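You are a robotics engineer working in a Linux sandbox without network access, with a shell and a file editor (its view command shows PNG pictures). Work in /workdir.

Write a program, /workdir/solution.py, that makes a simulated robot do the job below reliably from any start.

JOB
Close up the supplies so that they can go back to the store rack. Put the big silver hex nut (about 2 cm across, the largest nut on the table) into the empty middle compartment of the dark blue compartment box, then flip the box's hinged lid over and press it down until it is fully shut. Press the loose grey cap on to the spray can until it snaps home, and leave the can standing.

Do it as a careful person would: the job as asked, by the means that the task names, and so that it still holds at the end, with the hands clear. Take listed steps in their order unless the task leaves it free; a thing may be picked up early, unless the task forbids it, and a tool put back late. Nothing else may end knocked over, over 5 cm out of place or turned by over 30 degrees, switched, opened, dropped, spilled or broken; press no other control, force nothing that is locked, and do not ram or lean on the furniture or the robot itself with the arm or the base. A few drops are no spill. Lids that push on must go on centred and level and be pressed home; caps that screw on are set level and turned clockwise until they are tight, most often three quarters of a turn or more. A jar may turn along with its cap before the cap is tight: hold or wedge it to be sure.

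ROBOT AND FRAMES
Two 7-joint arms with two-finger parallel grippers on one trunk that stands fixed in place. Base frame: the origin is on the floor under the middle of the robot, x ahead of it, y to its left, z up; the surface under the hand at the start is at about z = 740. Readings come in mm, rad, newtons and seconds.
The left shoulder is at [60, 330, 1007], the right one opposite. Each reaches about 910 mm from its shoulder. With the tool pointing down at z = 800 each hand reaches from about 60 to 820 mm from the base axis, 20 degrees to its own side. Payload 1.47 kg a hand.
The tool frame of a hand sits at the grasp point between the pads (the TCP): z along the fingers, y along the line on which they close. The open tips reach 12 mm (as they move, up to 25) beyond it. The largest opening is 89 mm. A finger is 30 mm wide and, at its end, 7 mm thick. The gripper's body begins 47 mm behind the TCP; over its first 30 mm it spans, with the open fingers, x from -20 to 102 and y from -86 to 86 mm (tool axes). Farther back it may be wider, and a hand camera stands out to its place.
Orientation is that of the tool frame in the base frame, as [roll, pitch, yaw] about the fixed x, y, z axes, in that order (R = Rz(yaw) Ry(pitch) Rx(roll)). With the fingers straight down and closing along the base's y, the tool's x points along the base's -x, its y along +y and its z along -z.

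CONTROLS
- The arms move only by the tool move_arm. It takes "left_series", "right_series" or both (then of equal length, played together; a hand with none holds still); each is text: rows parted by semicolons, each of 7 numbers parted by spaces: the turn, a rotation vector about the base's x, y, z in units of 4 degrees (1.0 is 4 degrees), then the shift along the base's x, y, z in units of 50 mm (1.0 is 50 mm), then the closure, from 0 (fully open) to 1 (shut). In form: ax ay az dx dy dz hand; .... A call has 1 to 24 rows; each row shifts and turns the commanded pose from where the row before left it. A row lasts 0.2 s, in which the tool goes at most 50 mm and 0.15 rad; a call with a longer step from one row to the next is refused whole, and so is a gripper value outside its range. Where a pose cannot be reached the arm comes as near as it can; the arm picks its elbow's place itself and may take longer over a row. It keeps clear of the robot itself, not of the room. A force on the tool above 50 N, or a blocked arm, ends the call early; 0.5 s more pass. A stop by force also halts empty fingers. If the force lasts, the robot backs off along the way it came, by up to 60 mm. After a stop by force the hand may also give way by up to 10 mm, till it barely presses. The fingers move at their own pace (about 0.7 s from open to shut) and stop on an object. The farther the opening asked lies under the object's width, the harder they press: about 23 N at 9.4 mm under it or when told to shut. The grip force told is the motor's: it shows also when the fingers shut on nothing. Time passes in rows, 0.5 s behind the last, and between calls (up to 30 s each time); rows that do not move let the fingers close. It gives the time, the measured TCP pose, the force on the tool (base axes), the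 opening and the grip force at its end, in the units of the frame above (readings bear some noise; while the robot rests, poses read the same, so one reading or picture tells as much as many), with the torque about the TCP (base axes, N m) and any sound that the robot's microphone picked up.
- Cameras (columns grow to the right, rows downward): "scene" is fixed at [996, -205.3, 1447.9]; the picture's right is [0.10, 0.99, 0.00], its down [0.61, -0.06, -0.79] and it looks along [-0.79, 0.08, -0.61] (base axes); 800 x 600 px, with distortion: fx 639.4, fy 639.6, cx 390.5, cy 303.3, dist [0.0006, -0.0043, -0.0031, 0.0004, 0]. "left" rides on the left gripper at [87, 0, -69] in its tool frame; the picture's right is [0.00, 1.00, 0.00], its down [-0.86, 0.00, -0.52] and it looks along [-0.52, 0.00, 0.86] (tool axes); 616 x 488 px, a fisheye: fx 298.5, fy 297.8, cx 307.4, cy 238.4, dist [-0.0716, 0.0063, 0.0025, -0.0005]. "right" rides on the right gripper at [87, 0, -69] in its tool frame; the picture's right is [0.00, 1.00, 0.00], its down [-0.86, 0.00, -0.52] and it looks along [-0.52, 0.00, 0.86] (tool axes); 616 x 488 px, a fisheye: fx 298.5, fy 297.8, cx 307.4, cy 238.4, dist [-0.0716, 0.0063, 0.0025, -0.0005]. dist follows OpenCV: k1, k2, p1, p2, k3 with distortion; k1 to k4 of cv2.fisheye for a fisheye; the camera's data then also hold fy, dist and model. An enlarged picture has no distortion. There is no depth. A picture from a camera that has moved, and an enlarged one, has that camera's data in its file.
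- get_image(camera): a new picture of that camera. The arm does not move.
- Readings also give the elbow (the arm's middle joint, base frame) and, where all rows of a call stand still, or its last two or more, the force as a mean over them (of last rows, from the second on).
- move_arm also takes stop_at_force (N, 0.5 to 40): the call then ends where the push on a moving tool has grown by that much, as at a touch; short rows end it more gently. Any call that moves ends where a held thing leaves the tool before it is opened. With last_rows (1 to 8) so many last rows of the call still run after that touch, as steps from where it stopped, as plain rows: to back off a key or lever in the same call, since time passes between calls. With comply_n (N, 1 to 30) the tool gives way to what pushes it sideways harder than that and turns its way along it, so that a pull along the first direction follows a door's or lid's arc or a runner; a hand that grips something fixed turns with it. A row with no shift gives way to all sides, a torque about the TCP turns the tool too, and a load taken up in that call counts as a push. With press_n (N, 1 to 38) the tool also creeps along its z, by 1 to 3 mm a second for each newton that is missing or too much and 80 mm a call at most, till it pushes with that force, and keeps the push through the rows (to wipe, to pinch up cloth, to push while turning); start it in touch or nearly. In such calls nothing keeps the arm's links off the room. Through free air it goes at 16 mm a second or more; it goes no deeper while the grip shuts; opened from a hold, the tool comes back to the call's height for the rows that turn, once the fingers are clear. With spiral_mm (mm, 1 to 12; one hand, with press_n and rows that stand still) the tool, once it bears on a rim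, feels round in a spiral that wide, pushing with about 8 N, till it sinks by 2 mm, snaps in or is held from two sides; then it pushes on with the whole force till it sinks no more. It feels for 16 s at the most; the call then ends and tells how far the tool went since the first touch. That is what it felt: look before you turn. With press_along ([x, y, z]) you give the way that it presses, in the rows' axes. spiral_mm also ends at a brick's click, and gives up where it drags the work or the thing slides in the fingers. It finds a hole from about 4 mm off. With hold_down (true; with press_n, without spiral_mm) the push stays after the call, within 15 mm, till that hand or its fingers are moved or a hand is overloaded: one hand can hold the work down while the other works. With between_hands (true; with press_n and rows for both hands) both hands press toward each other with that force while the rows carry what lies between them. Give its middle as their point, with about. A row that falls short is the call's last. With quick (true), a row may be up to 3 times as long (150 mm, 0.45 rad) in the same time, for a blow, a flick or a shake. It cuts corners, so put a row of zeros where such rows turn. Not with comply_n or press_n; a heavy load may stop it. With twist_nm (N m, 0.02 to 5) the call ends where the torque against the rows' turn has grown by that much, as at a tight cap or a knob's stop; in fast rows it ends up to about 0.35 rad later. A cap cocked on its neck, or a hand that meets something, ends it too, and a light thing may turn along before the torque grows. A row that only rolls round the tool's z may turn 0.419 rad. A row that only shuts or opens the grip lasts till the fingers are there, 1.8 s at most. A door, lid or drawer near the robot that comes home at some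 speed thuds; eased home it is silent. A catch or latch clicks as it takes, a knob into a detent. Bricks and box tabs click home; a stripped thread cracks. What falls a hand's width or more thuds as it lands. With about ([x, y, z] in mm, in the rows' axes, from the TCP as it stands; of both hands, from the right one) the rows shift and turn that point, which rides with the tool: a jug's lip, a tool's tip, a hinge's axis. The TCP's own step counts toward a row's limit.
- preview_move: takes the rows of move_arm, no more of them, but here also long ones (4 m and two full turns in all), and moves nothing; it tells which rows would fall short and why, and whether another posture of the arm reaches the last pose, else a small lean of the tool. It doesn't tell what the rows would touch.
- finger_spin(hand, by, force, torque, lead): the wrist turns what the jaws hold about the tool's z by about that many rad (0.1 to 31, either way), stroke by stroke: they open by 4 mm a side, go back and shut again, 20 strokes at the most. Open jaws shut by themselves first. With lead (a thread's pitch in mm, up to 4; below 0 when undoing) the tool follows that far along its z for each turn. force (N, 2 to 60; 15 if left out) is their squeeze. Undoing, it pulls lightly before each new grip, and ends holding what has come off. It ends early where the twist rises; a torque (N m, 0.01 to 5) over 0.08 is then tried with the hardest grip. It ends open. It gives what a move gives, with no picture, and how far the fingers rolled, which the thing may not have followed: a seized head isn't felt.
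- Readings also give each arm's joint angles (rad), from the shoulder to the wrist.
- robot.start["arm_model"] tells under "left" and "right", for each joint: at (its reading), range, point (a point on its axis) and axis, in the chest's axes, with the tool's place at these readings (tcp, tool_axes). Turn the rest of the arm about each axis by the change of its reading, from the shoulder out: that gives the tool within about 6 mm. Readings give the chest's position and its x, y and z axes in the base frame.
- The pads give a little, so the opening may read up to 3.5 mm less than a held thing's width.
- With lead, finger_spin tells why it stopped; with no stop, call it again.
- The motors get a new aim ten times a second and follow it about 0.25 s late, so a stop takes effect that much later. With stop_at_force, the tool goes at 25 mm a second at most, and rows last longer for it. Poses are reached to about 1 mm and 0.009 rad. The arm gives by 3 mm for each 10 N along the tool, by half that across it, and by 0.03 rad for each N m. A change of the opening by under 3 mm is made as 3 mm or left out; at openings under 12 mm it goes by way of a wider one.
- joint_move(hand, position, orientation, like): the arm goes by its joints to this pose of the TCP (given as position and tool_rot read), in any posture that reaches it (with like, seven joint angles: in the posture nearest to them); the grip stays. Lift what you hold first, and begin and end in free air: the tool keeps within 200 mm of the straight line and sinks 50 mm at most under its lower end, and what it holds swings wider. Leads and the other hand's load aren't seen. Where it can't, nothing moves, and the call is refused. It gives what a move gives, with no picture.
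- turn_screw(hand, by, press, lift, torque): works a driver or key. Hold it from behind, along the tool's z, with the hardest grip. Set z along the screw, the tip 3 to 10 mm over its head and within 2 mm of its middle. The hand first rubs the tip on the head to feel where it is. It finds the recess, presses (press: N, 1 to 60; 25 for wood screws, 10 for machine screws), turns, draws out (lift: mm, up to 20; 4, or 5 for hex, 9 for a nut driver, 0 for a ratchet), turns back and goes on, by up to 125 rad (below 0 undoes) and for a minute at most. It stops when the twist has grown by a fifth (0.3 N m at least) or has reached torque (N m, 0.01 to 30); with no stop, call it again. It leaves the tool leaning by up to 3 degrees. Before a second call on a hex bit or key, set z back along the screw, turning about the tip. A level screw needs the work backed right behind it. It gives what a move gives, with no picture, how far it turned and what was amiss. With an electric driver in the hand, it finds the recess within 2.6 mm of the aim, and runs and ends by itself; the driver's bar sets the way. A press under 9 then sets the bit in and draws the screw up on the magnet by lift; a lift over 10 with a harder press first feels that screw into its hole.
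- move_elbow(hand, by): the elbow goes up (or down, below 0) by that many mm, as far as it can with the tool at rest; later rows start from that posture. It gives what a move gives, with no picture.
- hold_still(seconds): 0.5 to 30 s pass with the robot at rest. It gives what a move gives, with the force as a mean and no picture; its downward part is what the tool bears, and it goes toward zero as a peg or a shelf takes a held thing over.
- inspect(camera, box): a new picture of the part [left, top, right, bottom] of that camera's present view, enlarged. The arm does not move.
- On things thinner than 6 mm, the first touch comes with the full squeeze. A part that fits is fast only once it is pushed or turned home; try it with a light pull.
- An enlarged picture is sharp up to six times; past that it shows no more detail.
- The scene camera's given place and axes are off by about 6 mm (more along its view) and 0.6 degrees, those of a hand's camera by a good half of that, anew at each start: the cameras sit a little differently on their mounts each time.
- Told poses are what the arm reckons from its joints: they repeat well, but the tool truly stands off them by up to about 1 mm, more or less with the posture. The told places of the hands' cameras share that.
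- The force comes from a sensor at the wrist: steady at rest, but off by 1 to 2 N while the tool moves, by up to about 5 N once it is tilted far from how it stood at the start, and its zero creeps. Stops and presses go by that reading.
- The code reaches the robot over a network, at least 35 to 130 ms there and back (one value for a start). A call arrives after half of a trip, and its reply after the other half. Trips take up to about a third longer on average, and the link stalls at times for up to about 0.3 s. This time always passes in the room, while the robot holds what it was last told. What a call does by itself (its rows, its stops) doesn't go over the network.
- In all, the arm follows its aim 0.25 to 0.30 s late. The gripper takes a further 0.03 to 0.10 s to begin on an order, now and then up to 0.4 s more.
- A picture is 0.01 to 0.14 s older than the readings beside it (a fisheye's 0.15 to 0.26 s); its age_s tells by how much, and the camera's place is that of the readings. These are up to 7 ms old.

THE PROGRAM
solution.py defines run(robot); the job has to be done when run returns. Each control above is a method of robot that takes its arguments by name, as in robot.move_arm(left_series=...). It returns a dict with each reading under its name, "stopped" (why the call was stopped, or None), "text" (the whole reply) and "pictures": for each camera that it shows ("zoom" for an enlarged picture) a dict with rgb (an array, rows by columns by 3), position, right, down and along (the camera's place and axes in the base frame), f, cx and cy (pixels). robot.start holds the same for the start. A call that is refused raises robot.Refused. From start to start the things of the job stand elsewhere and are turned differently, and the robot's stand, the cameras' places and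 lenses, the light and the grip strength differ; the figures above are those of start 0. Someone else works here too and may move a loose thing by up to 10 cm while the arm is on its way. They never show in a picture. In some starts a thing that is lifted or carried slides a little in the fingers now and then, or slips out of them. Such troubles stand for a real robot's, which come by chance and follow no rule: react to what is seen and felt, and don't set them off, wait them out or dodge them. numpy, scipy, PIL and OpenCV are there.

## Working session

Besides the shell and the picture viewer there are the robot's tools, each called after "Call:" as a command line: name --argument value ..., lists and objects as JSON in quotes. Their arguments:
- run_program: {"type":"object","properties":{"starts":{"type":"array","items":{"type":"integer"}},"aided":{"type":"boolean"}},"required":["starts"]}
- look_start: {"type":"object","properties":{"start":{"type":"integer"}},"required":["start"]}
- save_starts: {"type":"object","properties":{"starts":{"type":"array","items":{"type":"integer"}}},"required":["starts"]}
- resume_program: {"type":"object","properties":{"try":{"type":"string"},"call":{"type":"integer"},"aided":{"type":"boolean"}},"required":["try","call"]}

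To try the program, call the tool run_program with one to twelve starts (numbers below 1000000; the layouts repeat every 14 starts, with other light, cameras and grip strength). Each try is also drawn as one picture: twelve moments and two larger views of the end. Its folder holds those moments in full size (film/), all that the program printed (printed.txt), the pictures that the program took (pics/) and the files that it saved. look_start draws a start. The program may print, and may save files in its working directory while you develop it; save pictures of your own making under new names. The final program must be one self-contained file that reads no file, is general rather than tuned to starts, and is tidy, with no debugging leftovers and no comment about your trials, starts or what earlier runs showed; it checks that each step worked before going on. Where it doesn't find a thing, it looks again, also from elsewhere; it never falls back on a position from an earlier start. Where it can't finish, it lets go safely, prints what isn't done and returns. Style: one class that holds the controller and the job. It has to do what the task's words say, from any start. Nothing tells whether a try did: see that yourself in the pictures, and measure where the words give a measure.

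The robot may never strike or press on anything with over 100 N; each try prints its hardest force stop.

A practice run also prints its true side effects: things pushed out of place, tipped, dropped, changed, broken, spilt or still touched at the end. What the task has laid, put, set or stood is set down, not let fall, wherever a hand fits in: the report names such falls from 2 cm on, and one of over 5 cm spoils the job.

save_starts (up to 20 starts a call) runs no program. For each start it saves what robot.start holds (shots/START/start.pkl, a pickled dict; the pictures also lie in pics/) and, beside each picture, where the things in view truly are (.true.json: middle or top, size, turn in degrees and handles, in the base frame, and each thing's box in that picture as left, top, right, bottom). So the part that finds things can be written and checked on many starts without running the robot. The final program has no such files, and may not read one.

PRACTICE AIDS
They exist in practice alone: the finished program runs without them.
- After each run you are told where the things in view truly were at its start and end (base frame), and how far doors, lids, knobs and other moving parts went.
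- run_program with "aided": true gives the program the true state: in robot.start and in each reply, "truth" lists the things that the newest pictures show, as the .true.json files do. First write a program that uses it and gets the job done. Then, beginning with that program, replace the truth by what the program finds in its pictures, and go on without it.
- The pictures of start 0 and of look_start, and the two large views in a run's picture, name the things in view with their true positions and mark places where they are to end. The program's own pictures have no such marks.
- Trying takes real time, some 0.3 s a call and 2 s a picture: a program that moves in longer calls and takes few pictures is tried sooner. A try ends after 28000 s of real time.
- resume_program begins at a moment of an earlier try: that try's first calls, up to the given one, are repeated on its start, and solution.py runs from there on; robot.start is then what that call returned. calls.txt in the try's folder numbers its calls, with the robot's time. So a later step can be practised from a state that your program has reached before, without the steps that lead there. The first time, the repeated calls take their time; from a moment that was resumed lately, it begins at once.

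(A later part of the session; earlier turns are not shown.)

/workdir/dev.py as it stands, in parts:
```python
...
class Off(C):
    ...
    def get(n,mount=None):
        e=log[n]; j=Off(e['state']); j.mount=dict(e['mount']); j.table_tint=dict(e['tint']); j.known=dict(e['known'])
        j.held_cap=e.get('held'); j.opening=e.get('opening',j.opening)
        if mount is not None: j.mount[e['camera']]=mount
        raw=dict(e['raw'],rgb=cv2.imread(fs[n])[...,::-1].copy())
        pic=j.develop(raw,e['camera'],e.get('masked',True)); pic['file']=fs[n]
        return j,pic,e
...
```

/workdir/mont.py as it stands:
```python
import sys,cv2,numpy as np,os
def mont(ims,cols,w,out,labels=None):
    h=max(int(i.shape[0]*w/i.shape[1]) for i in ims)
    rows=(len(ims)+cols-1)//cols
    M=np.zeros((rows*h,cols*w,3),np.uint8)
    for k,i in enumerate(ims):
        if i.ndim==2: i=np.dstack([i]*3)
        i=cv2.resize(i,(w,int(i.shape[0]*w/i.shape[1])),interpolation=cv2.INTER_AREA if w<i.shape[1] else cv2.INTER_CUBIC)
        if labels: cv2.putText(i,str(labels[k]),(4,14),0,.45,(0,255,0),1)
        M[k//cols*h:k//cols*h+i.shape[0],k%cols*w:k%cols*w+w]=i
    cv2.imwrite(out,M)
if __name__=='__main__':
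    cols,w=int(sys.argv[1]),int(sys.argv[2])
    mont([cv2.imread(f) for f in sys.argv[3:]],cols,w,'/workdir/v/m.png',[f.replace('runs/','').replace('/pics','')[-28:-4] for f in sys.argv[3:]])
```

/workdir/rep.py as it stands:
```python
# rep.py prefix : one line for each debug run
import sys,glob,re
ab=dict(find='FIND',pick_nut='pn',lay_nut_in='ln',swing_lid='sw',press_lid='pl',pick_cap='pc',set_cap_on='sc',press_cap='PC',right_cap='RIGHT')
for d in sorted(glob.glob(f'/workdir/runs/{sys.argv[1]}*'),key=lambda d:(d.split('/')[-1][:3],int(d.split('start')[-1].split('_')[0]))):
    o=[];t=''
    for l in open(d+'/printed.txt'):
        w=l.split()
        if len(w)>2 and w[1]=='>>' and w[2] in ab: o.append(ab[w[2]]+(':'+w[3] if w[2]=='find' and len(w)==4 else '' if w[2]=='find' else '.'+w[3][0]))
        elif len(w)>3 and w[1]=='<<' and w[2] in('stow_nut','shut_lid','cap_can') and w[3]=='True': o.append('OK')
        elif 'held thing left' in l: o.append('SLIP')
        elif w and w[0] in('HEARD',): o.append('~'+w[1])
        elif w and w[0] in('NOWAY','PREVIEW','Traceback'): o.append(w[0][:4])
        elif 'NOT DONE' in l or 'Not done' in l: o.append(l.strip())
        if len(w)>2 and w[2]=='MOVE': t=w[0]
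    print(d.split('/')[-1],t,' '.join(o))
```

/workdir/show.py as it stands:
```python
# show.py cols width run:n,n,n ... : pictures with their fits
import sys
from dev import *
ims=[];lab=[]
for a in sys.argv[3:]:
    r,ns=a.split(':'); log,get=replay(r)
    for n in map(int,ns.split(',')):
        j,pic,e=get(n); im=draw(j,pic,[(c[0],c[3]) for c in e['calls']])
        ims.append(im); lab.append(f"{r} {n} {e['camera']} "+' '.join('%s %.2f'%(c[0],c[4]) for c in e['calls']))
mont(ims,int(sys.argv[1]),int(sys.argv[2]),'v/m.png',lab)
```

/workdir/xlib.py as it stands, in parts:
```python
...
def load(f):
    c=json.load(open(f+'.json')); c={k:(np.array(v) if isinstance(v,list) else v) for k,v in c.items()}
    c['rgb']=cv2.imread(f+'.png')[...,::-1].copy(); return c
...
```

```bash
cd /workdir && python3 rep.py 013; cut -c1-210 runs/013_start6/printed.txt | head -75
```

```text
013_start1 188.2 FIND pn.r ln.r ~thud SLIP FIND:nut pn.r ln.r OK sw.r pl.r ~thud OK pc.l sc.l PC.l ~snap OK
013_start3 160.1 FIND pn.r ln.r OK sw.r pl.r OK pc.l sc.l PC.l ~snap OK
013_start5 155.7 FIND pn.r ln.r OK sw.r pl.r ~thud OK pc.l sc.l PC.l ~snap OK
013_start6 275.9 FIND pn.r ln.r ~thud SLIP FIND:nut pn.r ln.r ~thud SLIP FIND:nut pn.r pn.r pn.r ln.r FIND:box pn.l pn.l pn.l NOT DONE box it did not work in 8 tries PREV PREV PREV PREV PREV PREV PREV PREV PREV PREV PREV PREV PREV PREV PREV PREV PREV PREV PREV PREV PREV PREV PREV PREV NOWA PREV PREV PREV PREV PREV PREV PREV PREV PREV PREV PREV PREV PREV PREV PREV PREV PREV PREV PREV PREV PREV PREV PREV PREV NOWA NOWA NOT DONE cap there is no way for the hand
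013_start8 154.4 FIND pn.r ln.r OK sw.r pl.r ~thud OK pc.l sc.l ~snap PC.l OK
013_start9 150.7 FIND pn.r ln.r OK sw.r pl.r ~thud OK pc.l sc.l PC.l ~snap OK
013_start10 171.2 FIND pn.r ln.r ln.r OK sw.r pl.r OK pc.l sc.l PC.l ~snap OK
013_start11 314.6 FIND pn.r FIND:nut pn.r ln.r OK sw.r pl.r ~thud OK pc.l pc.l pc.l sc.l FIND:can FIND:can FIND:can pc.r sc.r PREV PREV PREV PREV PREV PREV PREV PREV PREV PREV PREV PREV PREV PREV PREV PREV PREV PREV PREV PREV PREV PREV PREV PREV NOWA pc.l sc.l FIND:can PC.l ~snap OK
013_start13 157.6 FIND pn.r ln.r OK sw.r pl.r ~thud OK pc.l sc.l PC.l ~snap OK
013_start14 181.6 FIND pn.r FIND:nut pn.r ln.r OK sw.r pl.r ~thud OK pc.l sc.l PC.l ~snap OK
  1.1 l MOVE [ 357.7   113.   1139.5    -3.14   -0.     -0.  ] err [-0.1  0.1 -1.   0. ]  F [-0.2, 0.0, 0.0] gap 88.8 0.1 
MOUNT [ 0.58 -2.27  5.67] [-0.08 -0.19 -0.02] 0.9583333333333334
  3.6 r MOVE [ 339.8  -314.6  1112.4     3.14    0.     -0.  ] err [ 0.  -0.2 -0.3  0. ]  F [-0.4, -0.4, 0.1] gap 88.8 0.1 
MOUNT [-3.79 -1.69 -5.07] [-0.25 -0.06  0.07] 0.71875
  6.1 r MOVE [ 314.8  -344.6  1122.4     3.14    0.     -0.  ] err [ 0.   0.  -0.1  0. ]  F [-0.5, -0.1, 0.0] gap 88.8 0.0 
MOUNT [-3.51 -1.64 -5.21] [-0.32 -0.09  0.02] 0.9270833333333334
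  7.2 >> find box can cap nut
  7.2 LOC 9 left box r 40 [ 448.33 -272.97    4.73    1.6 ] score 0.78 sz -0.020 TRUE (450.0, -273.0, 753.0, -1.55, 0)
  7.2 LOC 10 scene can r 20 [495.82  35.76] score 0.84 sz -0.003 TRUE (500.0, 35.0, 829.0, 2.91, 0)
  7.2 LOC 11 scene cap r 20 [477.64 234.73 765.5    0.     0.  ] score 0.91 sz -0.001 TRUE (480.0, 230.0, 766.0, -1.57, 0)
  7.2 LOC 12 scene nut r 20 [324.08 119.53 740.     0.5 ] score 0.85 sz 0.001 TRUE (328.0, 115.0, 744.0, -2.64, 0)
 15.0 l MOVE [ 300.    440.   1100.     -1.57    0.      0.  ] err [-0.5  1.5 -0.1  0. ]  F [0.4, -0.1, 0.1] gap 88.8 0.1 
 15.9 l MOVE [ 300.    440.   1100.     -1.57    0.      0.  ] err [ 0.3 -1.3 -0.2 -0. ]  F [0.5, 0.0, 0.0] gap 88.8 0.1 
 15.9 >> stow_nut right
 19.4 r MOVE [ 382.08   86.   1005.      2.62    0.      0.  ] err [-0.28  0.3  -1.    0.  ]  F [-0.3, -0.3, -0.3] gap 88.8 0.0 
 20.4 LOC 13 right nut r 20 [327.49 115.02 740.     0.51] score 0.83 sz 0.002 TRUE (328.0, 115.0, 744.0, -2.64, 0)
 20.4 >> pick_nut right
 20.4 LOC 14 right can r 20 [501.72  33.83] score 0.70 sz -0.004 TRUE (500.0, 35.0, 829.0, 2.91, 0)
 20.4 LOC 15 right cap r 20 [480.06 230.32 765.5    0.     0.  ] score 0.76 sz -0.009 TRUE (480.0, 230.0, 766.0, -1.57, 0)
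CHOSE [327.49 115.02 766.2    2.6    0.     0.  ] cost 1.2 clear 100.0
 23.3 r MOVE [327.49 115.02 985.     2.6    0.     0.  ] err [-0.29  0.08  0.1   0.  ]  F [0.0, -0.7, 0.2] gap 27.7 0.0 
 31.4 r MOVE [327.49 115.02 816.2    2.6    0.     0.  ] err [ 0.21  0.18 -2.    0.  ] {'stop_at_force': 5} F [-0.6, -0.2, 0.4] gap 27.7 0.0 
 32.2 r MOVE [327.49 115.02 816.2    2.6    0.     0.  ] err [ 0.01 -0.12  0.3  -0.01] {'stop_at_force': 5} F [-0.6, 0.0, 0.1] gap 27.7 0.0 
 33.3 LOC 17 right nut r 12 [327.44 115.13 740.     0.5 ] score 0.90 sz 0.009 TRUE (328.0, 115.0, 744.0, -2.64, 0)
 36.4 r MOVE [327.44 115.13 766.2    2.6    0.     0.  ] err [-0.24 -0.33  0.6  -0.01] {'stop_at_force': 5} F [-0.4, -0.5, 0.4] gap 27.7 0.0 
 37.4 r MOVE [327.44 115.13 766.2    2.6    0.     0.  ] err [-0.34 -0.33  0.6  -0.01]  F [-0.5, -0.5, 0.6] gap 16.5 27.7 
 37.4 << pick_nut True
 37.4 >> lay_nut_in right
HEARD thud
 40.5 r MOVE [ 447.16 -339.96 1005.      1.55    0.      0.  ] err [-52.36 197.56  -7.2    0.45]  F [-1.1, -0.4, -0.2] gap 0.0 22.9 STOP stopped in row 13 (right hand): the held thing left the tool; the command
 42.6 r MOVE [ 447.16 -339.96 1005.      1.55    0.      0.  ] err [-0.86 -0.34  0.1  -0.  ]  F [-0.7, -0.4, 0.1] gap 0.0 22.7 
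 43.7 LOC 18 right box r 20 [ 448.35 -272.45    4.73    1.6 ] score 0.86 sz -0.013 TRUE (450.0, -273.0, 753.0, -1.55, 0)
 43.7 << stow_nut False
 43.7 >> stow_nut right
 47.8 r MOVE [ 384.87   80.62 1005.      2.6     0.      0.  ] err [ 0.43 -0.32  0.9  -0.  ]  F [-0.2, -0.5, -0.4] gap 0.0 23.0 
 48.9 LOC 19 right nut r 20 [309.42  97.66 740.     0.52] score 0.10 sz -0.018 TRUE (380.0, -88.0, 744.0, -3.11, 0)
 48.9 >> find nut
 48.9 LOC 23 right nut r 20 [379.36 -88.49 740.     0.03] score 0.91 sz 0.005 TRUE (380.0, -88.0, 744.0, -3.11, 0)
 52.9 r MOVE [ 411.84 -147.09 1005.      2.08    0.      0.  ] err [-0.64 -0.41  0.4   0.  ]  F [-0.4, -0.2, -0.1] gap 0.0 22.6 
 54.0 LOC 24 right nut r 20 [379.13 -88.5  740.     0.04] score 0.86 sz 0.005 TRUE (380.0, -88.0, 744.0, -3.11, 0)
 54.0 >> pick_nut right
 54.0 LOC 25 right box r 20 [ 456.1  -277.88    4.73   -0.01] score 0.56 sz 0.011 TRUE (450.0, -273.0, 753.0, -1.55, 0)
 54.0 LOC 26 right can r 20 [500.2   35.76] score 0.78 sz -0.004 TRUE (500.0, 35.0, 829.0, 2.91, 0)
CHOSE [379.13 -88.5  766.2    2.14   0.     0.  ] cost 1.2 clear 91.5
 57.4 r MOVE [379.13 -88.5  985.     2.14   0.     0.  ] err [-0.43 -0.5  -0.1  -0.  ]  F [-0.5, -0.6, -0.1] gap 28.0 0.0 
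 65.5 r MOVE [379.13 -88.5  816.2    2.14   0.     0.  ] err [-0.43 -1.2  -0.9  -0.  ] {'stop_at_force': 5} F [-0.2, -0.2, 0.5] gap 28.0 0.0 
 66.4 r MOVE [379.13 -88.5  816.2    2.14   0.     0.  ] err [ 0.37 -0.3   0.4  -0.  ] {'stop_at_force': 5} F [-0.4, -0.5, -0.1] gap 28.0 0.1 
 67.4 LOC 28 right nut r 12 [379.02 -88.07 740.     0.04] score 0.92 sz 0.008 TRUE (380.0, -88.0, 744.0, -3.11, 0)
 70.5 r MOVE [379.02 -88.07 766.2    2.14   0.     0.  ] err [ 0.38 -0.43  0.1  -0.  ] {'stop_at_force': 5} F [-0.3, -0.6, 0.0] gap 28.0 0.1 
 71.6 r MOVE [379.02 -88.07 766.2    2.14   0.     0.  ] err [ 0.28 -0.43  0.2  -0.  ]  F [-0.4, -0.4, 0.0] gap 16.5 28.2 
 71.6 << pick_nut True
 71.6 >> lay_nut_in right
HEARD thud
 74.4 r MOVE [ 458.99 -344.82 1005.      1.61    0.      0.  ] err [-25.19  82.02  -5.7    0.17]  F [-0.9, -0.2, 0.0] gap 0.0 22.6 STOP stopped in row 11 (right hand): the held thing left the tool; the commande
 76.6 r MOVE [ 458.99 -344.82 1005.      1.61    0.      0.  ] err [ 0.11  0.92 -0.5   0.  ]  F [-0.4, -0.2, -0.2] gap 0.0 22.8 
 77.7 LOC 29 right box r 20 [ 447.51 -272.56    4.74    1.6 ] score 0.89 sz -0.013 TRUE (449.0, -273.0, 753.0, -1.54, 0)
 77.7 << stow_nut False
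 77.7 >> stow_nut right
 80.1 r MOVE [ 414.99 -144.59 1005.      2.14    0.      0.  ] err [ 0.21  1.19  0.   -0.  ]  F [-0.1, -0.9, 0.0] gap 0.0 22.7 
 81.2 LOC 30 right nut r 20 [359.94 -82.08 740.     0.49] score 0.03 sz -0.034 TRUE (434.0, -236.0, 748.0, 1.92, 180)
 81.2 >> find nut
 81.2 LOC 34 right nut r 20 [ 433.21 -236.3   744.      0.87] score 0.89 sz 0.011 TRUE (434.0, -236.0, 748.0, 1.92, 180)
 84.2 r MOVE [ 436.1  -303.24  985.      1.61    0.      0.  ] err [-0.3   1.54 -0.1   0.  ]  F [-0.4, -0.6, 0.0] gap 0.0 22.8 
 85.0 r MOVE [ 436.1  -303.24  985.      1.61    0.      0.  ] err [ 0.2  -0.76 -0.3  -0.  ]  F [-0.1, -0.5, -0.2] gap 0.0 22.7 
 87.5 r MOVE [ 436.1  -303.24  940.      1.61    0.      0.  ] err [ 0.3  -0.56  0.6  -0.  ] {'stop_at_force': 5} F [-0.5, -0.6, -0.4] gap 0.0 22.5 
 88.5 LOC 35 right nut r 20 [ 432.9  -236.13  744.      0.87] score 0.91 sz 0.001 TRUE (434.0, -236.0, 748.0, 1.92, 180)
 88.5 >> pick_nut right
 88.5 LOC 36 right box r 20 [ 447.69 -272.49    4.74    1.6 ] score 0.82 sz -0.018 TRUE (449.0, -273.0, 753.0, -1.54, 0)
 88.5 LOC 37 scene can r 20 [495.87  35.73] score 0.85 sz -0.003 TRUE (500.0, 35.0, 829.0, 2.91, 0)
CHOSE [ 437.85 -235.71  772.48    0.09   -0.02    0.2 ] cost 11.0 clear 1.0
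 95.0 r MOVE [ 437.85 -235.71  920.      0.09   -0.02    0.2 ] err [-0.75 -0.69 -0.4  -0.01]  F [-0.3, -0.5, -0.2] gap 28.0 0.0 
 99.7 r MOVE [ 437.85 -235.71  822.48    0.09   -0.02    0.2 ] err [-0.05 -0.59 -0.88 -0.  ] {'stop_at_force': 5} F [-0.2, -0.5, -0.1] gap 28.0 0.0 
100.8 LOC 39 right nut r 12 [ 432.17 -234.73  744.      0.88] score 0.68 sz 0.013 TRUE (434.0, -236.0, 748.0, 1.92, 180)
104.0 r MOVE [ 437.12 -234.31  772.48    0.09   -0.02    0.2 ] err [ 0.28 -1.39  3.82 -0.  ] {'stop_at_force': 5} F [-0.1, -0.5, 1.4] gap 28.0 0.1 STOP stopped in row 11 (right hand): the force on the tool chan
104.0 << pick_nut False
```

```bash
cd /workdir && cut -c1-200 runs/013_start6/printed.txt | sed -n '76,175p' | grep -v "LOC.* can" | awk '!/PREVIEW/ || c++<3' | sed 's/{.stop_at_force.: /{/; s/  */ /g'
```

```text
104.0 << stow_nut False
104.0 >> stow_nut right
106.2 r MOVE [ 365.41 -240.38 1005. 0.08 0. 0. ] err [-0.81 -0.02 -0.3 -0. ] F [-0.5, -0.6, 0.0] gap 28.0 0.0 
107.3 LOC 40 right nut r 20 [ 432.37 -233.57 744. 0.88] score 0.92 sz 0.000 TRUE (434.0, -236.0, 748.0, 1.92, 180)
107.3 >> pick_nut right
107.3 LOC 41 right box r 20 [ 447.51 -270.17 4.74 1.6 ] score 0.87 sz -0.014 TRUE (449.0, -272.0, 753.0, -1.54, 0)
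CHOSE [ 431.69 -233.63 773.33 0.09 -0.03 0.32] cost 12.6 clear 1.2
111.8 r MOVE [ 431.69 -233.63 920. 0.09 -0.03 0.32] err [-0.29 0.73 -1.1 0. ] F [-0.7, -0.9, -0.1] gap 28.0 0.1 
112.7 r MOVE [ 431.69 -233.63 920. 0.09 -0.03 0.32] err [-0.09 0.33 0.6 0. ] F [-0.6, -0.8, 0.0] gap 28.0 0.0 
117.3 r MOVE [ 431.69 -233.63 823.33 0.09 -0.03 0.32] err [-0.19 -0.07 1.57 -0.01] {5} F [-0.5, -0.7, 0.0] gap 28.0 0.1 
118.2 r MOVE [ 431.69 -233.63 823.33 0.09 -0.03 0.32] err [-0.49 -0.27 -0.23 0. ] {5} F [-0.7, -0.6, -0.4] gap 28.0 0.1 
119.2 LOC 44 right nut r 12 [ 432.65 -234.12 744. 0.89] score 0.68 sz 0.012 TRUE (434.0, -236.0, 748.0, 1.92, 180)
122.5 r MOVE [ 431.97 -234.18 773.33 0.09 -0.03 0.32] err [-0.27 -0.12 4.17 0. ] {5} F [-0.7, -0.8, 1.4] gap 28.0 0.1 STOP stopped in row 11 (right hand): the force on the
122.5 << pick_nut False
122.5 << stow_nut False
122.5 >> stow_nut right
124.6 r MOVE [ 365.95 -240.42 940. 0.09 0. 0. ] err [-0.15 -0.08 0.4 0. ] F [-0.3, 0.0, -0.4] gap 28.0 0.0 
125.7 LOC 45 right nut r 20 [ 432.78 -233.64 744. -0.17] score 0.91 sz 0.002 TRUE (434.0, -235.0, 748.0, 1.92, 180)
125.7 >> pick_nut right
125.7 LOC 46 right box r 20 [ 448.5 -269.6 4.74 1.61] score 0.85 sz -0.027 TRUE (449.0, -272.0, 753.0, -1.54, 0)
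CHOSE [ 435.54 -233.38 773.8 0.09 -0.04 0.45] cost 13.2 clear 1.5
130.3 r MOVE [ 435.54 -233.38 920. 0.09 -0.04 0.45] err [ 0.76 0.78 1. -0. ] F [-0.4, 0.0, -0.5] gap 28.0 0.1 
131.2 r MOVE [ 435.54 -233.38 920. 0.09 -0.04 0.45] err [-0.64 -0.52 -0.8 0.01] F [-0.2, -0.1, 0.0] gap 28.0 0.1 
135.8 r MOVE [ 435.54 -233.38 823.8 0.09 -0.04 0.45] err [-0.24 -0.52 -1. 0.01] {5} F [-0.4, -0.6, -0.1] gap 28.0 0.1 
136.9 LOC 49 right nut r 12 [ 432.53 -233.99 744. 0.89] score 0.70 sz 0.003 TRUE (434.0, -235.0, 748.0, 1.92, 180)
140.2 r MOVE [ 435.29 -233.73 773.8 0.09 -0.04 0.45] err [-1.09 -0.37 2.7 0.01] {5} F [0.0, -0.7, -0.3] gap 28.0 0.2 STOP stopped in row 11 (right hand): the force on the
145.8 r MOVE [ 434.2 -234.1 776.5 0.1 -0.05 0.45] err [0.4 0. 0.4 0. ] F [-0.8, -0.7, 0.2] gap 17.9 27.9 
145.8 << pick_nut True
145.8 >> lay_nut_in right
148.3 r MOVE [ 381.83 -276.23 1005. 0.1 0. 0. ] err [ 0.17 -0.27 0.1 -0.01] F [-0.1, -0.3, -1.9] gap 17.9 28.6 
149.3 LOC 50 right box r 20 [ 449.54 -290.48 4.74 1.33] score 0.09 sz 0.006 TRUE (407.0, -308.0, 989.0, -1.48, 26)
149.3 >> find box
149.3 LOC 54 scene box r 40 [ 209.06 -608.67 2.3 1.64] score 0.36 sz 0.013 TRUE (407.0, -308.0, 989.0, -1.48, 26)
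149.3 LOC 55 right box r 40 [ 281.45 -111.79 0.52 1.6 ] score 0.29 sz 0.023 TRUE (407.0, -308.0, 989.0, -1.48, 26)
149.3 LOC 56 right box r 40 [ 262.88 -627.17 2.31 1.6 ] score 0.35 sz 0.006 TRUE (407.0, -308.0, 989.0, -1.48, 26)
149.3 LOC 57 scene box r 40 [ 358.01 -147.99 4.71 1.68] score 0.17 sz -0.026 TRUE (407.0, -308.0, 989.0, -1.48, 26)
157.2 r MOVE [ 330. -170. 1120. 3.03 0. 0. ] err [-0.1 1.1 0. -0. ] F [-0.6, -0.2, -2.0] gap 17.9 27.9 
160.2 l MOVE [ 330. 170. 1120. -3.03 0. 0. ] err [-0.2 0.1 -0.7 -0. ] F [0.8, 0.0, 0.0] gap 88.8 0.1 
161.3 LOC 61 right box r 40 [ 607.26 -384.57 3.47 1.63] score 0.27 sz -0.036 TRUE (312.0, -133.0, 1104.0, 1.45, 26)
161.3 LOC 62 right box r 40 [ 350.32 -386.11 4.59 1.65] score 0.37 sz -0.006 TRUE (312.0, -133.0, 1104.0, 1.45, 26)
161.3 LOC 63 left box r 40 [ 637.84 -408.59 4.85 1.6 ] score 0.15 sz -0.013 TRUE (312.0, -133.0, 1104.0, 1.45, 26)
161.3 LOC 64 left box r 40 [ 362.47 -463.76 5.09 1.69] score 0.10 sz -0.003 TRUE (312.0, -133.0, 1104.0, 1.45, 26)
165.4 l MOVE [ 480. 170. 1100. -2.86 0. 0. ] err [ 0.6 0.6 -0.2 0. ] F [0.5, -0.3, 0.1] gap 88.8 0.1 
167.1 r MOVE [ 480. -170. 1100. 2.86 0. 0. ] err [ 0.1 1.6 -0.2 -0. ] F [-0.7, -0.2, -2.1] gap 17.9 27.7 
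167.9 r MOVE [ 480. -170. 1100. 2.86 0. 0. ] err [ 0.2 -0.5 0.4 -0. ] F [-0.5, -0.2, -2.0] gap 17.9 27.5 
169.0 LOC 68 right box r 40 [718.71 496.42 4.76 1.69] score 0.25 sz 0.111 TRUE (469.0, -132.0, 1084.0, 1.27, 26)
169.0 LOC 69 right box r 40 [ 576.31 -440.45 3.21 1.59] score 0.39 sz -0.025 TRUE (469.0, -132.0, 1084.0, 1.27, 26)
169.0 LOC 70 left box r 40 [717.28 455.25 4.75 1.66] score 0.42 sz 0.042 TRUE (469.0, -132.0, 1084.0, 1.27, 26)
169.0 LOC 71 left box r 40 [ 567.71 -468.07 3.04 1.58] score 0.19 sz -0.035 TRUE (469.0, -132.0, 1084.0, 1.27, 26)
174.1 l MOVE [ 330. 420. 1120. -2.08 0. 0. ] err [-1.1 0.5 -0.8 -0. ] F [0.5, 0.0, -0.4] gap 88.8 0.1 
174.9 l MOVE [ 330. 420. 1120. -2.08 0. 0. ] err [ 0.9 0. 0.4 -0. ] F [0.3, 0.2, -0.3] gap 88.8 0.1 
177.3 r MOVE [ 330. -420. 1120. 2.08 0. 0. ] err [-1.4 0. 0.4 -0.01] F [-0.3, -0.4, -2.0] gap 17.9 28.1 
178.2 r MOVE [ 330. -420. 1120. 2.08 0. 0. ] err [ 0.7 -0.2 -0.4 0. ] F [-0.4, -0.3, -2.1] gap 17.9 27.8 
179.3 LOC 75 left box r 40 [715.97 453.63 4.74 1.64] score 0.48 sz 0.016 TRUE (350.0, -385.0, 1104.0, 0.51, 26)
179.3 LOC 76 right box r 40 [ 706.6 -272.47 3.66 1.73] score 0.37 sz 0.156 TRUE (350.0, -385.0, 1104.0, 0.51, 26)
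184.7 l MOVE [ 420. 200. 1100. -0.05 0. 0. ] err [ 0.5 -0.9 0.5 0. ] F [0.9, 0.7, -0.2] gap 88.8 0.1 
188.6 r MOVE [ 420. -200. 1100. 0.05 0. 0. ] err [1.3 0.1 0.3 0. ] F [-0.2, -0.8, -2.2] gap 17.9 27.8 
189.4 r MOVE [ 420. -200. 1100. 0.05 0. 0. ] err [-0.3 0.3 0.2 0.01] F [-0.2, -0.4, -2.2] gap 17.9 28.2 
190.5 LOC 80 scene box r 40 [ 144.58 -691.4 2.29 1.62] score 0.33 sz -0.005 TRUE (443.0, -233.0, 1084.0, -1.54, 26)
190.5 LOC 81 right box r 40 [182.93 530.75 3.14 1.7 ] score 0.47 sz -0.037 TRUE (443.0, -233.0, 1084.0, -1.54, 26)
190.5 LOC 82 right box r 40 [ 115.26 -642.48 1.58 1.62] score 0.20 sz -0.030 TRUE (443.0, -233.0, 1084.0, -1.54, 26)
190.5 LOC 83 left box r 40 [216.9 574.67 3.14 1.61] score 0.18 sz 0.018 TRUE (443.0, -233.0, 1084.0, -1.54, 26)
196.2 l MOVE [ 330. 330. 1100. 1.6 0. 0. ] err [ 0.7 -1. 1.3 -0. ] F [0.5, 0.2, -0.5] gap 88.8 0.2 
197.0 l MOVE [ 330. 330. 1100. 1.6 0. 0. ] err [ 0.4 -0.5 -1. 0.01] F [0.6, -0.1, -0.2] gap 88.8 0.1 
200.3 r MOVE [ 330. -330. 1100. -1.6 0. 0. ] err [-0.6 0.5 -0.4 0. ] F [-0.8, -0.7, -2.9] gap 17.9 27.5 
201.3 LOC 87 right box r 40 [495.86 -15.74 5.12 1.61] score 0.26 sz -0.022 TRUE (295.0, -350.0, 1084.0, 3.11, 26)
201.3 LOC 88 left box r 40 [712.67 453.83 4.75 1.54] score 0.44 sz -0.035 TRUE (295.0, -350.0, 1084.0, 3.11, 26)
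201.3 LOC 89 scene box r 40 [531.57 -2.24 2.63 1.58] score 0.14 sz -0.024 TRUE (295.0, -350.0, 1084.0, 3.11, 26)
206.7 r MOVE [ 435.29 -233.73 920. 0.09 -0.04 0.45] err [0.11 1.03 0.4 0. ] F [-0.5, -0.6, -1.8] gap 17.9 27.7 
213.0 r MOVE [ 435.29 -233.73 798.8 0.09 -0.04 0.45] err [-0.79 0.63 1.7 0. ] {5} F [-0.2, -0.4, -1.8] gap 17.9 28.2 
213.8 r MOVE [ 435.29 -233.73 798.8 0.09 -0.04 0.45] err [-0.29 -0.17 0.3 0. ] {5} F [-0.4, -0.2, -2.0] gap 17.9 28.2 
216.1 r MOVE [ 435.29 -233.73 753.8 0.09 -0.04 0.45] err [ 0.41 0.23 23.4 -0. ] {3} F [-0.4, -1.0, 0.3] gap 17.9 28.0 STOP stopped in row 8 (right hand): the force on the
217.1 r MOVE [ 435.7 -233.5 777.2 0.09 -0.04 0.45] err [0. 0. 0.2 0. ] F [-0.6, -0.7, 0.7] gap 30.0 0.0 
220.2 r MOVE [ 300. -440. 1100. -0.59 0. 0. ] err [-0.9 0. 0. 0. ] F [-0.3, 0.2, -0.3] gap 30.0 0.0 
220.2 >> stow_nut left
224.1 l MOVE [ 365.56 -235.94 1005. 0.03 0. 0. ] err [ 1.24 0.04 -0.2 0.01] F [0.3, 0.1, 0.1] gap 88.8 0.0 
225.2 LOC 90 left nut r 20 [ 432.26 -232.46 744. 0.07] score 0.88 sz 0.004 TRUE (434.0, -233.0, 748.0, 2.16, 180)
225.2 >> pick_nut left
225.2 LOC 91 left box r 20 [ 449.92 -265.99 4.79 1.61] score 0.86 sz -0.014 TRUE (451.0, -267.0, 753.0, -1.48, 0)
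CHOSE [ 442.1 -231.74 772.48 0.07 -0.01 0.2 ] cost 15.3 clear 4.1
231.1 l MOVE [ 442.1 -231.74 920. 0.07 -0.01 0.2 ] err [-1.2 1.94 -0.1 0.01] F [0.6, 0.5, -0.1] gap 27.7 0.0 
231.9 l MOVE [ 442.1 -231.74 920. 0.07 -0.01 0.2 ] err [-1. 1.94 -0.6 0.01] F [0.5, 0.4, -0.2] gap 27.7 0.1 
236.6 l MOVE [ 442.1 -231.74 822.48 0.07 -0.01 0.2 ] err [ 0.3 -0.26 0.62 -0. ] {5} F [0.5, 0.1, 0.3] gap 27.7 0.0 
237.7 LOC 94 left nut r 12 [ 432.28 -232.74 744. 0.86] score 0.55 sz 0.001 TRUE (434.0, -233.0, 748.0, 2.16, 180)
237.7 << pick_nut False
237.7 << stow_nut False
237.7 >> stow_nut left
240.2 l MOVE [ 365.44 -237.33 1005. 0.07 0. 0. ] err [ 1.46 0.73 -0.7 -0. ] F [0.1, 0.2, -0.2] gap 27.7 0.0 
241.1 l MOVE [ 365.44 -237.33 1005. 0.07 0. 0. ] err [-0.74 -1.47 1. -0. ] F [0.4, 0.2, -0.2] gap 27.7 0.0 
242.2 LOC 95 left nut r 20 [ 432.22 -232.5 744. 0.07] score 0.88 sz 0.004 TRUE (434.0, -233.0, 748.0, 2.16, 180)
242.2 >> pick_nut left
242.2 LOC 96 left box r 20 [ 449.85 -266.02 4.79 1.61] score 0.86 sz -0.015 TRUE (451.0, -267.0, 753.0, -1.48, 0)
CHOSE [ 442.06 -231.78 772.48 0.07 -0.01 0.2 ] cost 17.8 clear 4.1
246.6 l MOVE [ 442.06 -231.78 920. 0.07 -0.01 0.2 ] err [-1.46 1.58 -0.5 0.01] F [0.5, 0.1, -0.3] gap 27.7 0.2 
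247.4 l MOVE [ 442.06 -231.78 920. 0.07 -0.01 0.2 ] err [-0.66 1.48 -0.3 0.01] F [0.8, -0.2, -0.1] gap 27.7 0.2 
252.0 l MOVE [ 442.06 -231.78 822.48 0.07 -0.01 0.2 ] err [-1.16 -0.52 -0.38 0.01] {5} F [0.4, 0.2, 0.2] gap 27.7 0.0 
```

```bash
cd /workdir && python3 show.py 2 600 013_start6:29,35,36,39
```

```text
(no output)
```

View /workdir/v/m.png

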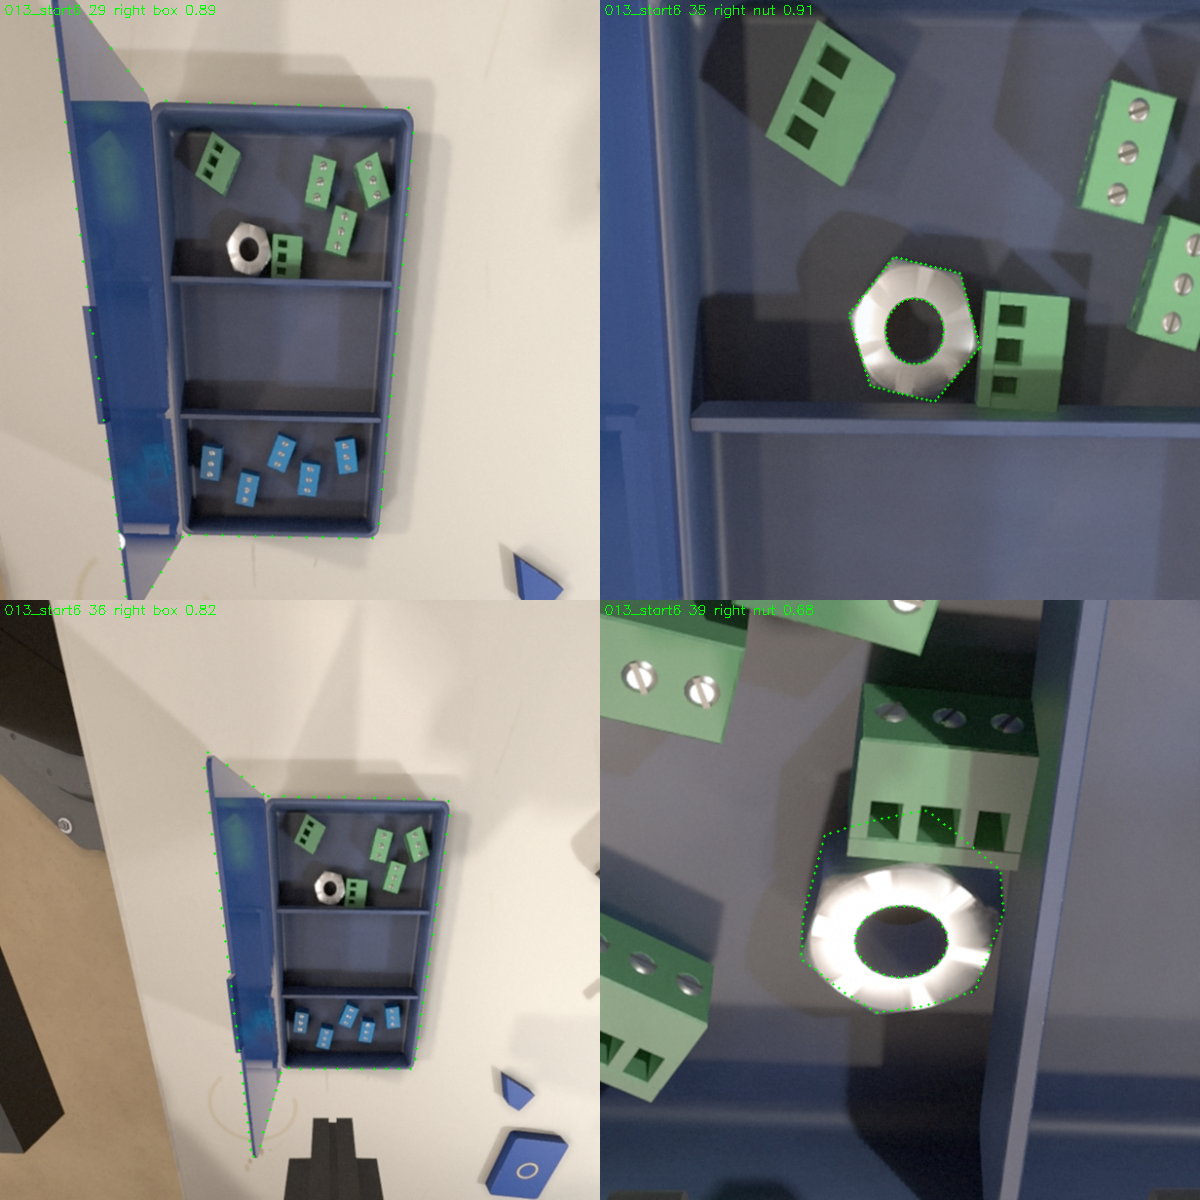

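```bash
cd /workdir && cat > lg.sh <<'E'
#!/bin/bash
# lg.sh run from-pattern count : compact log
grep -A${3:-30} -m1 -- "$2" /workdir/runs/$1/printed.txt | awk '!/PREVIEW/ || c++<2' | sed 's/{.stop_at_force.: /{/; s/  */ /g; s/stopped in row//; s/([a-z]* hand): the//' | cut -c1-${4:-190}
E
chmod +x lg.sh; tail -n 60 runs/013_start6/printed.txt | head -8 | cut -c1-260| sed 's/  */ /g'; echo; ./lg.sh 013_start11 ">> cap_can" 62
```

```text
NOT DONE box it did not work in 8 tries
269.2 >> cap_can left
PREVIEW left hand would fall short: row 1 (row 1: the arm is stretched; short by 61.0 mm and 0.0 rad; another posture of the arm reaches the last pose)
PREVIEW left hand would fall short: row 1 (row 1: the arm is stretched; short by 61.0 mm and 0.0 rad; another posture of the arm reaches the last pose)
PREVIEW left hand would fall short: row 1 (row 1: the arm is stretched; short by 61.0 mm and 0.0 rad; another posture of the arm reaches the last pose)
PREVIEW left hand would fall short: row 1 (row 1: the arm is stretched; short by 61.0 mm and 0.0 rad; another posture of the arm reaches the last pose)
PREVIEW left hand would fall short: row 1 (row 1: the arm is stretched; short by 61.0 mm and 0.0 rad; another posture of the arm reaches the last pose)
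PREVIEW left hand would fall short: row 1 (row 1: the arm is stretched; short by 61.0 mm and 0.0 rad; another posture of the arm reaches the last pose)

136.6 >> cap_can left
139.8 l MOVE [ 514.77 289.96 1005. -2.09 0. 0. ] err [-0.37 1.44 1.1 0. ] F [0.0, 0.1, -0.2] gap 88.8 0.1 
141.4 l MOVE [ 514.77 289.96 1005. -2.09 0. 0. ] err [ 1.13 -1.36 -1.3 0. ] F [0.0, 0.0, -0.1] gap 88.8 0.1 
142.5 LOC 43 left cap r 20 [480.51 231.25 765.5 0. 0. ] score 0.97 sz -0.010 TRUE (480.0, 230.0, 766.0, -1.57, 0)
142.5 >> pick_cap left
142.5 LOC 44 scene can r 20 [433.01 118.36] score 0.38 sz -0.003 TRUE (430.0, 122.0, 829.0, -3.09, 0)
142.5 LOC 48 right can r 20 [111.34 508.9 ] score 0.51 sz -0.036 TRUE (430.0, 122.0, 829.0, -3.09, 0)
CHOSE [480.51 231.25 781.5 -2.27 0. 0. ] cost 0.0 clear 100.0
146.8 l MOVE [480.51 231.25 855. -2.27 0. 0. ] err [-0.71 -0.25 0.1 -0.01] F [0.0, 0.3, 0.4] gap 88.8 0.0 
148.3 l MOVE [480.51 231.25 836.5 -2.27 0. 0. ] err [-0.31 -0.35 0.8 -0.01] {5} F [0.1, 0.2, 0.3] gap 88.8 0.1 
149.5 LOC 50 left cap r 12 [480.56 230.87 765.5 0. 0. ] score 0.97 sz -0.008 TRUE (480.0, 230.0, 766.0, -1.57, 0)
151.7 l MOVE [480.56 230.87 781.5 -2.27 0. 0. ] err [ 0.04 0.03 38.3 -0.01] {5} F [-0.1, 0.7, 1.2] gap 88.8 0.0 STOP  7  force on the tool changed by as much as was asked; the commanded pose
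151.7 << cap_can False
151.7 >> cap_can left
153.8 l MOVE [ 492.52 296.8 1005. -1.75 0. 0. ] err [-0.62 0.2 1.4 0. ] F [0.0, -0.3, 0.3] gap 88.8 0.1 
154.6 l MOVE [ 492.52 296.8 1005. -1.75 0. 0. ] err [ 0.48 -0.6 -0.8 0. ] F [0.1, -0.4, 0.4] gap 88.8 0.0 
155.8 LOC 51 left cap r 20 [480.53 231.34 765.5 0. 0. ] score 0.97 sz -0.013 TRUE (480.0, 230.0, 766.0, -1.57, 0)
155.8 >> pick_cap left
158.1 l MOVE [480.53 231.34 855. -1.75 0. 0. ] err [-0.03 -0.54 -1.2 -0. ] F [0.1, 0.1, 0.4] gap 88.8 0.0 
159.0 l MOVE [480.53 231.34 855. -1.75 0. 0. ] err [-0.13 -0.44 -0.5 -0. ] F [-0.1, 0.1, 0.3] gap 88.8 0.1 
160.5 l MOVE [480.53 231.34 836.5 -1.75 0. 0. ] err [-0.13 0.56 -0.1 -0. ] {5} F [0.0, 0.1, 0.6] gap 88.8 0.0 
161.6 LOC 53 left cap r 12 [480.38 231.08 765.5 0. 0. ] score 0.96 sz -0.009 TRUE (480.0, 230.0, 766.0, -1.57, 0)
163.6 l MOVE [480.38 231.08 781.5 -1.75 0. 0. ] err [-0.08 0.62 40.1 -0. ] {5} F [0.1, 0.2, 0.3] gap 88.8 0.1 STOP  6  force on the tool changed by as much as was asked; the commanded pose n
163.6 << cap_can False
163.6 >> cap_can left
165.6 l MOVE [ 492.26 297.02 1005. -1.75 0. 0. ] err [0.24 0.28 0.8 0.01] F [-0.3, -0.1, 0.2] gap 88.8 0.2 
166.7 LOC 54 left cap r 20 [480.39 231.62 765.5 0. 0. ] score 0.97 sz -0.011 TRUE (480.0, 230.0, 766.0, -1.57, 0)
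166.7 >> pick_cap left
169.2 l MOVE [480.39 231.62 855. -1.22 0. 0. ] err [-0.49 -0.32 0.2 0. ] F [-0.5, 0.1, 0.2] gap 88.8 0.0 
170.7 l MOVE [480.39 231.62 836.5 -1.22 0. 0. ] err [ 0.01 -0.22 0.4 0.01] {5} F [0.0, 0.1, 0.3] gap 88.8 0.1 
171.8 LOC 56 left cap r 12 [480.22 231.4 765.5 0. 0. ] score 0.96 sz -0.008 TRUE (480.0, 230.0, 766.0, -1.57, 0)
175.1 l MOVE [480.22 231.4 781.5 -1.22 0. 0. ] err [-0.02 -0.7 0.2 0.01] {5} F [0.1, 0.0, 0.3] gap 88.8 0.0 
176.9 l MOVE [480.22 231.4 781.5 -1.22 0. 0. ] err [-0.02 -0.7 0.4 0.01] F [0.0, 0.0, 0.4] gap 66.0 28.5 
176.9 >> set_cap_on left
182.5 l MOVE [ 60.01 551.97 1005. -0.7 0. 0. ] err [0.69 0.03 0.1 0. ] F [-0.1, 0.0, 0.0] gap 66.0 28.1 
183.6 LOC 57 left can r 20 [ 93.15 510.64] score 0.07 sz 0.004 TRUE (430.0, 122.0, 829.0, -3.09, 0)
183.6 >> find can
183.6 LOC 61 right can r 20 [110.1 509.22] score 0.49 sz -0.003 TRUE (430.0, 122.0, 829.0, -3.09, 0)
187.4 l MOVE [ 58.77 552.29 1005. -0.7 0. 0. ] err [ 1.23 -0.89 0.3 0. ] F [-0.2, 0.0, 0.2] gap 66.0 27.3 
188.2 l MOVE [ 58.77 552.29 1005. -0.7 0. 0. ] err [-0.57 -0.39 -0.9 0. ] F [0.0, -0.2, 0.0] gap 66.0 27.6 
189.4 LOC 62 left can r 20 [ 90.36 513.52] score 0.07 sz -0.007 TRUE (430.0, 122.0, 829.0, -3.09, 0)
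189.4 >> find can
189.4 LOC 66 right can r 20 [119.1 472.27] score 0.25 sz -0.003 TRUE (430.0, 122.0, 829.0, -3.09, 0)
189.4 LOC 67 right can r 20 [111.64 507.64] score 0.46 sz -0.045 TRUE (430.0, 122.0, 829.0, -3.09, 0)
192.5 l MOVE [ 60.32 550.71 1005. -0.7 0. 0. ] err [-0.52 0.59 -0.8 0. ] F [-0.2, 0.0, 0.3] gap 66.0 27.4 
193.6 LOC 68 left can r 20 [ 92.09 509.75] score 0.08 sz -0.006 TRUE (430.0, 122.0, 829.0, -3.09, 0)
193.6 >> find can
193.6 LOC 72 right can r 20 [110.06 509.23] score 0.46 sz -0.001 TRUE (430.0, 122.0, 829.0, -3.09, 0)
199.9 l MOVE [ 480.22 231.4 1005. -1.22 0. 0. ] err [-0.92 1.3 0.3 0. ] F [-0.2, 0.1, 0.1] gap 66.0 27.6 
201.6 l MOVE [ 480.22 231.4 1005. -1.22 0. 0. ] err [-0.02 -0.3 -0.7 -0. ] F [0.0, 0.0, 0.0] gap 66.0 27.9 
210.9 l MOVE [480.22 231.4 806.5 -1.22 0. 0. ] err [ 0.18 -0.7 -2.4 -0. ] {5} F [0.0, 0.0, 0.0] gap 66.0 28.6 
211.8 l MOVE [480.22 231.4 806.5 -1.22 0. 0. ] err [-0.02 0.1 -0.1 -0. ] {5} F [-0.1, 0.0, 0.0] gap 66.0 27.9 
214.3 l MOVE [480.22 231.4 761.5 -1.22 0. 0. ] err [ 0.68 0.1 20.3 -0. ] {3} F [-0.1, 0.3, 0.7] gap 66.0 27.6 STOP  9  force on the tool changed by as much as was asked; the commanded pose n
215.3 l MOVE [480.9 231.5 781.8 -1.22 -0.01 -0. ] err [-0.8 -0.4 -0.1 0. ] F [0.3, 0.1, 0.3] gap 78.0 0.1 
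218.4 l MOVE [ 300. 440. 1100. -0.56 0. 0. ] err [-0.9 -0.6 0.1 0. ] F [0.3, 0.0, 0.1] gap 78.0 0.0 
218.4 >> cap_can right
223.1 r MOVE [ 413.39 236.15 1005. -0.07 0. 0. ] err [-1.19 1.55 -0.2 0. ] F [-0.2, 0.6, 0.7] gap 0.0 22.3 
223.9 r MOVE [ 413.39 236.15 1005. -0.07 0. 0. ] err [ 0.21 -0.75 -1.3 -0. ] F [0.0, 0.0, -0.1] gap 0.0 22.0 
225.1 LOC 73 right cap r 20 [482.11 231.97 765.5 0. 0. ] score 0.90 sz -0.010 TRUE (481.0, 231.0, 766.0, -1.57, 0)
225.1 >> pick_cap right
228.1 r MOVE [482.11 231.97 855. -0.17 0. 0. ] err [ 0.59 -0.47 0.6 -0. ] F [-0.2, 0.0, 0.0] gap 88.8 0.2 
229.6 r MOVE [482.11 231.97 836.5 -0.17 0. 0. ] err [ 1.09 -0.07 0.1 -0. ] {5} F [0.2, 0.0, 0.0] gap 88.8 0.0 
230.7 LOC 75 right cap r 12 [481.99 231.97 765.5 0. 0. ] score 0.74 sz -0.004 TRUE (481.0, 231.0, 766.0, -1.57, 0)
```

```bash
cd /workdir && python3 show.py 4 330 013_start11:44,48,10 013_start6:25,14,26,10,75
```

```text
(no output)
```

View /workdir/v/m.png

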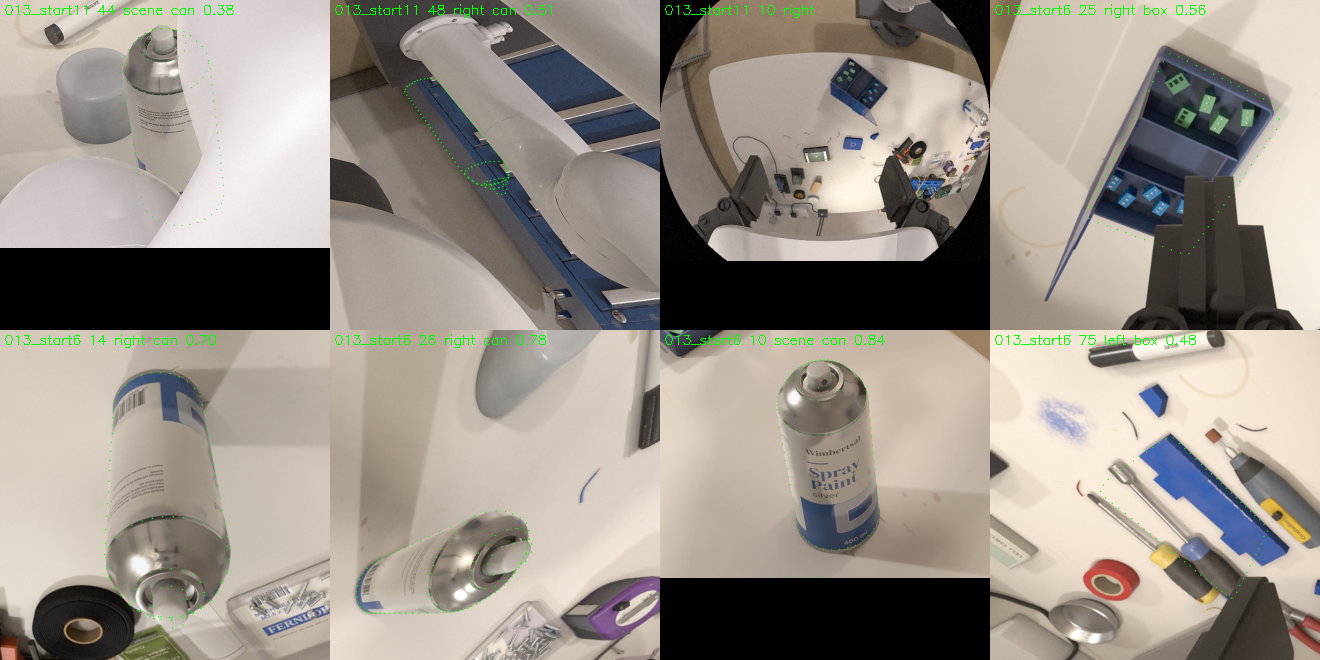

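```bash
cd /workdir && cat dev.py | head -60; python3 - <<'E'
import json,glob,collections
S=collections.defaultdict(list)
for i in range(14):
    seen={}
    for f in glob.glob(f'shots/{i}/pics/*.true.json'):
        d=json.load(open(f)); d=d if isinstance(d,list) else d.get('things',d)
        for t in d:
            c=t.get('centre') or t.get('top')
            seen[(t['name'],tuple(c))]=t
    for (n,c),t in seen.items(): S[n].append((i,c,t.get('size')))
for n,v in S.items(): print(n,len(v),'maxz',max(c[2]+ (s[2]/2 if s else 0) for i,c,s in v)-740, v[0])
E
```

```text
import glob,pickle,json,numpy as np,cv2,time
from mont import mont
def source(): return ''.join(open(f).read() for f in sorted(glob.glob('/workdir/src/*.py')))
exec(source())
C=CloseUpSupplies
from scipy.spatial.transform import Rotation
class Off(C):
    def __init__(s,st):
        s.state=st; s.mount={h:np.zeros(6) for h in HANDS}; s.table_tint={}; s.known={}
        s.shapes={n:getattr(s,n.replace(' ','_')+'_shape') for n in('box','nut','can','cap')}; s.opening={h:OPEN for h in HANDS}
    def pose(s,h): return np.array(s.state[h+'_position']),Rotation.from_euler('xyz',s.state[h+'_tool_rot']).as_matrix()
    def gap(s,h): return s.state[h+'_finger_gap']
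def start(i): return pickle.load(open(f'/workdir/shots/{i}/start.pkl','rb'))
_T={}
def truth(i):
    i%=14
    if i in _T: return _T[i]
    T={}
    for k in range(i,80,14):
        for c in ['scene','left','right']:
            for x in json.load(open(f'/workdir/shots/{k}/pics/000_{c}.true.json'))['things']:
                if 'centre' not in x: continue
                p=x['centre']
                if x['name']=='nut': T['nut']=np.array([p[0],p[1],740,np.radians(x['yaw'])])
                if x['name']=='spray can': T['can']=np.array(p[:2])
                if x['name']=='lid': T['cap']=np.array([p[0],p[1],765.5,0,0])
                if x['name']=='parts organiser': T['box']=np.array([p[0],p[1],np.radians(x['yaw']),np.radians(91.8)])
    _T[i]=T; return T
def draw(j,pic,items,im=None,col=(0,255,0),n=120):
    if im is None: im=(255*(pic['rgb'][...,::-1]/255.)**.7).astype(np.uint8).copy()
    for name,pose in items:
        parts=j.shapes[name](pose) if isinstance(name,str) else name(pose)
        mix,_=j.outline(pic,parts,n,name=='box')
        for u,v in j.project(pic,mix@np.vstack(parts)): cv2.circle(im,(int(round(u)),int(round(v))),1,col,-1)
    return im
def replay(run):
    """list of (job, pic, entry) builders for a debug run"""
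    run=glob.glob(f'/workdir/runs/{run}*')[0]
    log=pickle.load(open(run+'/log.pkl','rb'))
    files=sorted(glob.glob(run+'/pics/*.png'))
    files=[f for f in files]
    first={f.split('_')[-1][:-4]:f for f in files if '/000_' in f}
    rest=[f for f in files if '/000_' not in f]
    fs=[first[e['camera']] for e in log[:3]]+rest
    def get(n,mount=None):
        e=log[n]; j=Off(e['state']); j.mount=dict(e['mount']); j.table_tint=dict(e['tint']); j.known=dict(e['known'])
        j.held_cap=e.get('held'); j.opening=e.get('opening',j.opening)
        if mount is not None: j.mount[e['camera']]=mount
        raw=dict(e['raw'],rgb=cv2.imread(fs[n])[...,::-1].copy())
        pic=j.develop(raw,e['camera'],e.get('masked',True)); pic['file']=fs[n]
        return j,pic,e
    return log,get
nut 14 maxz 8.0 (0, (437.0, 23.0, 744.0), [19.0, 16.0, 8.0])Traceback (most recent call last):
  File "<stdin>", line 11, in <module>
  File "<stdin>", line 11, in <genexpr>
IndexError: list index out of range
```

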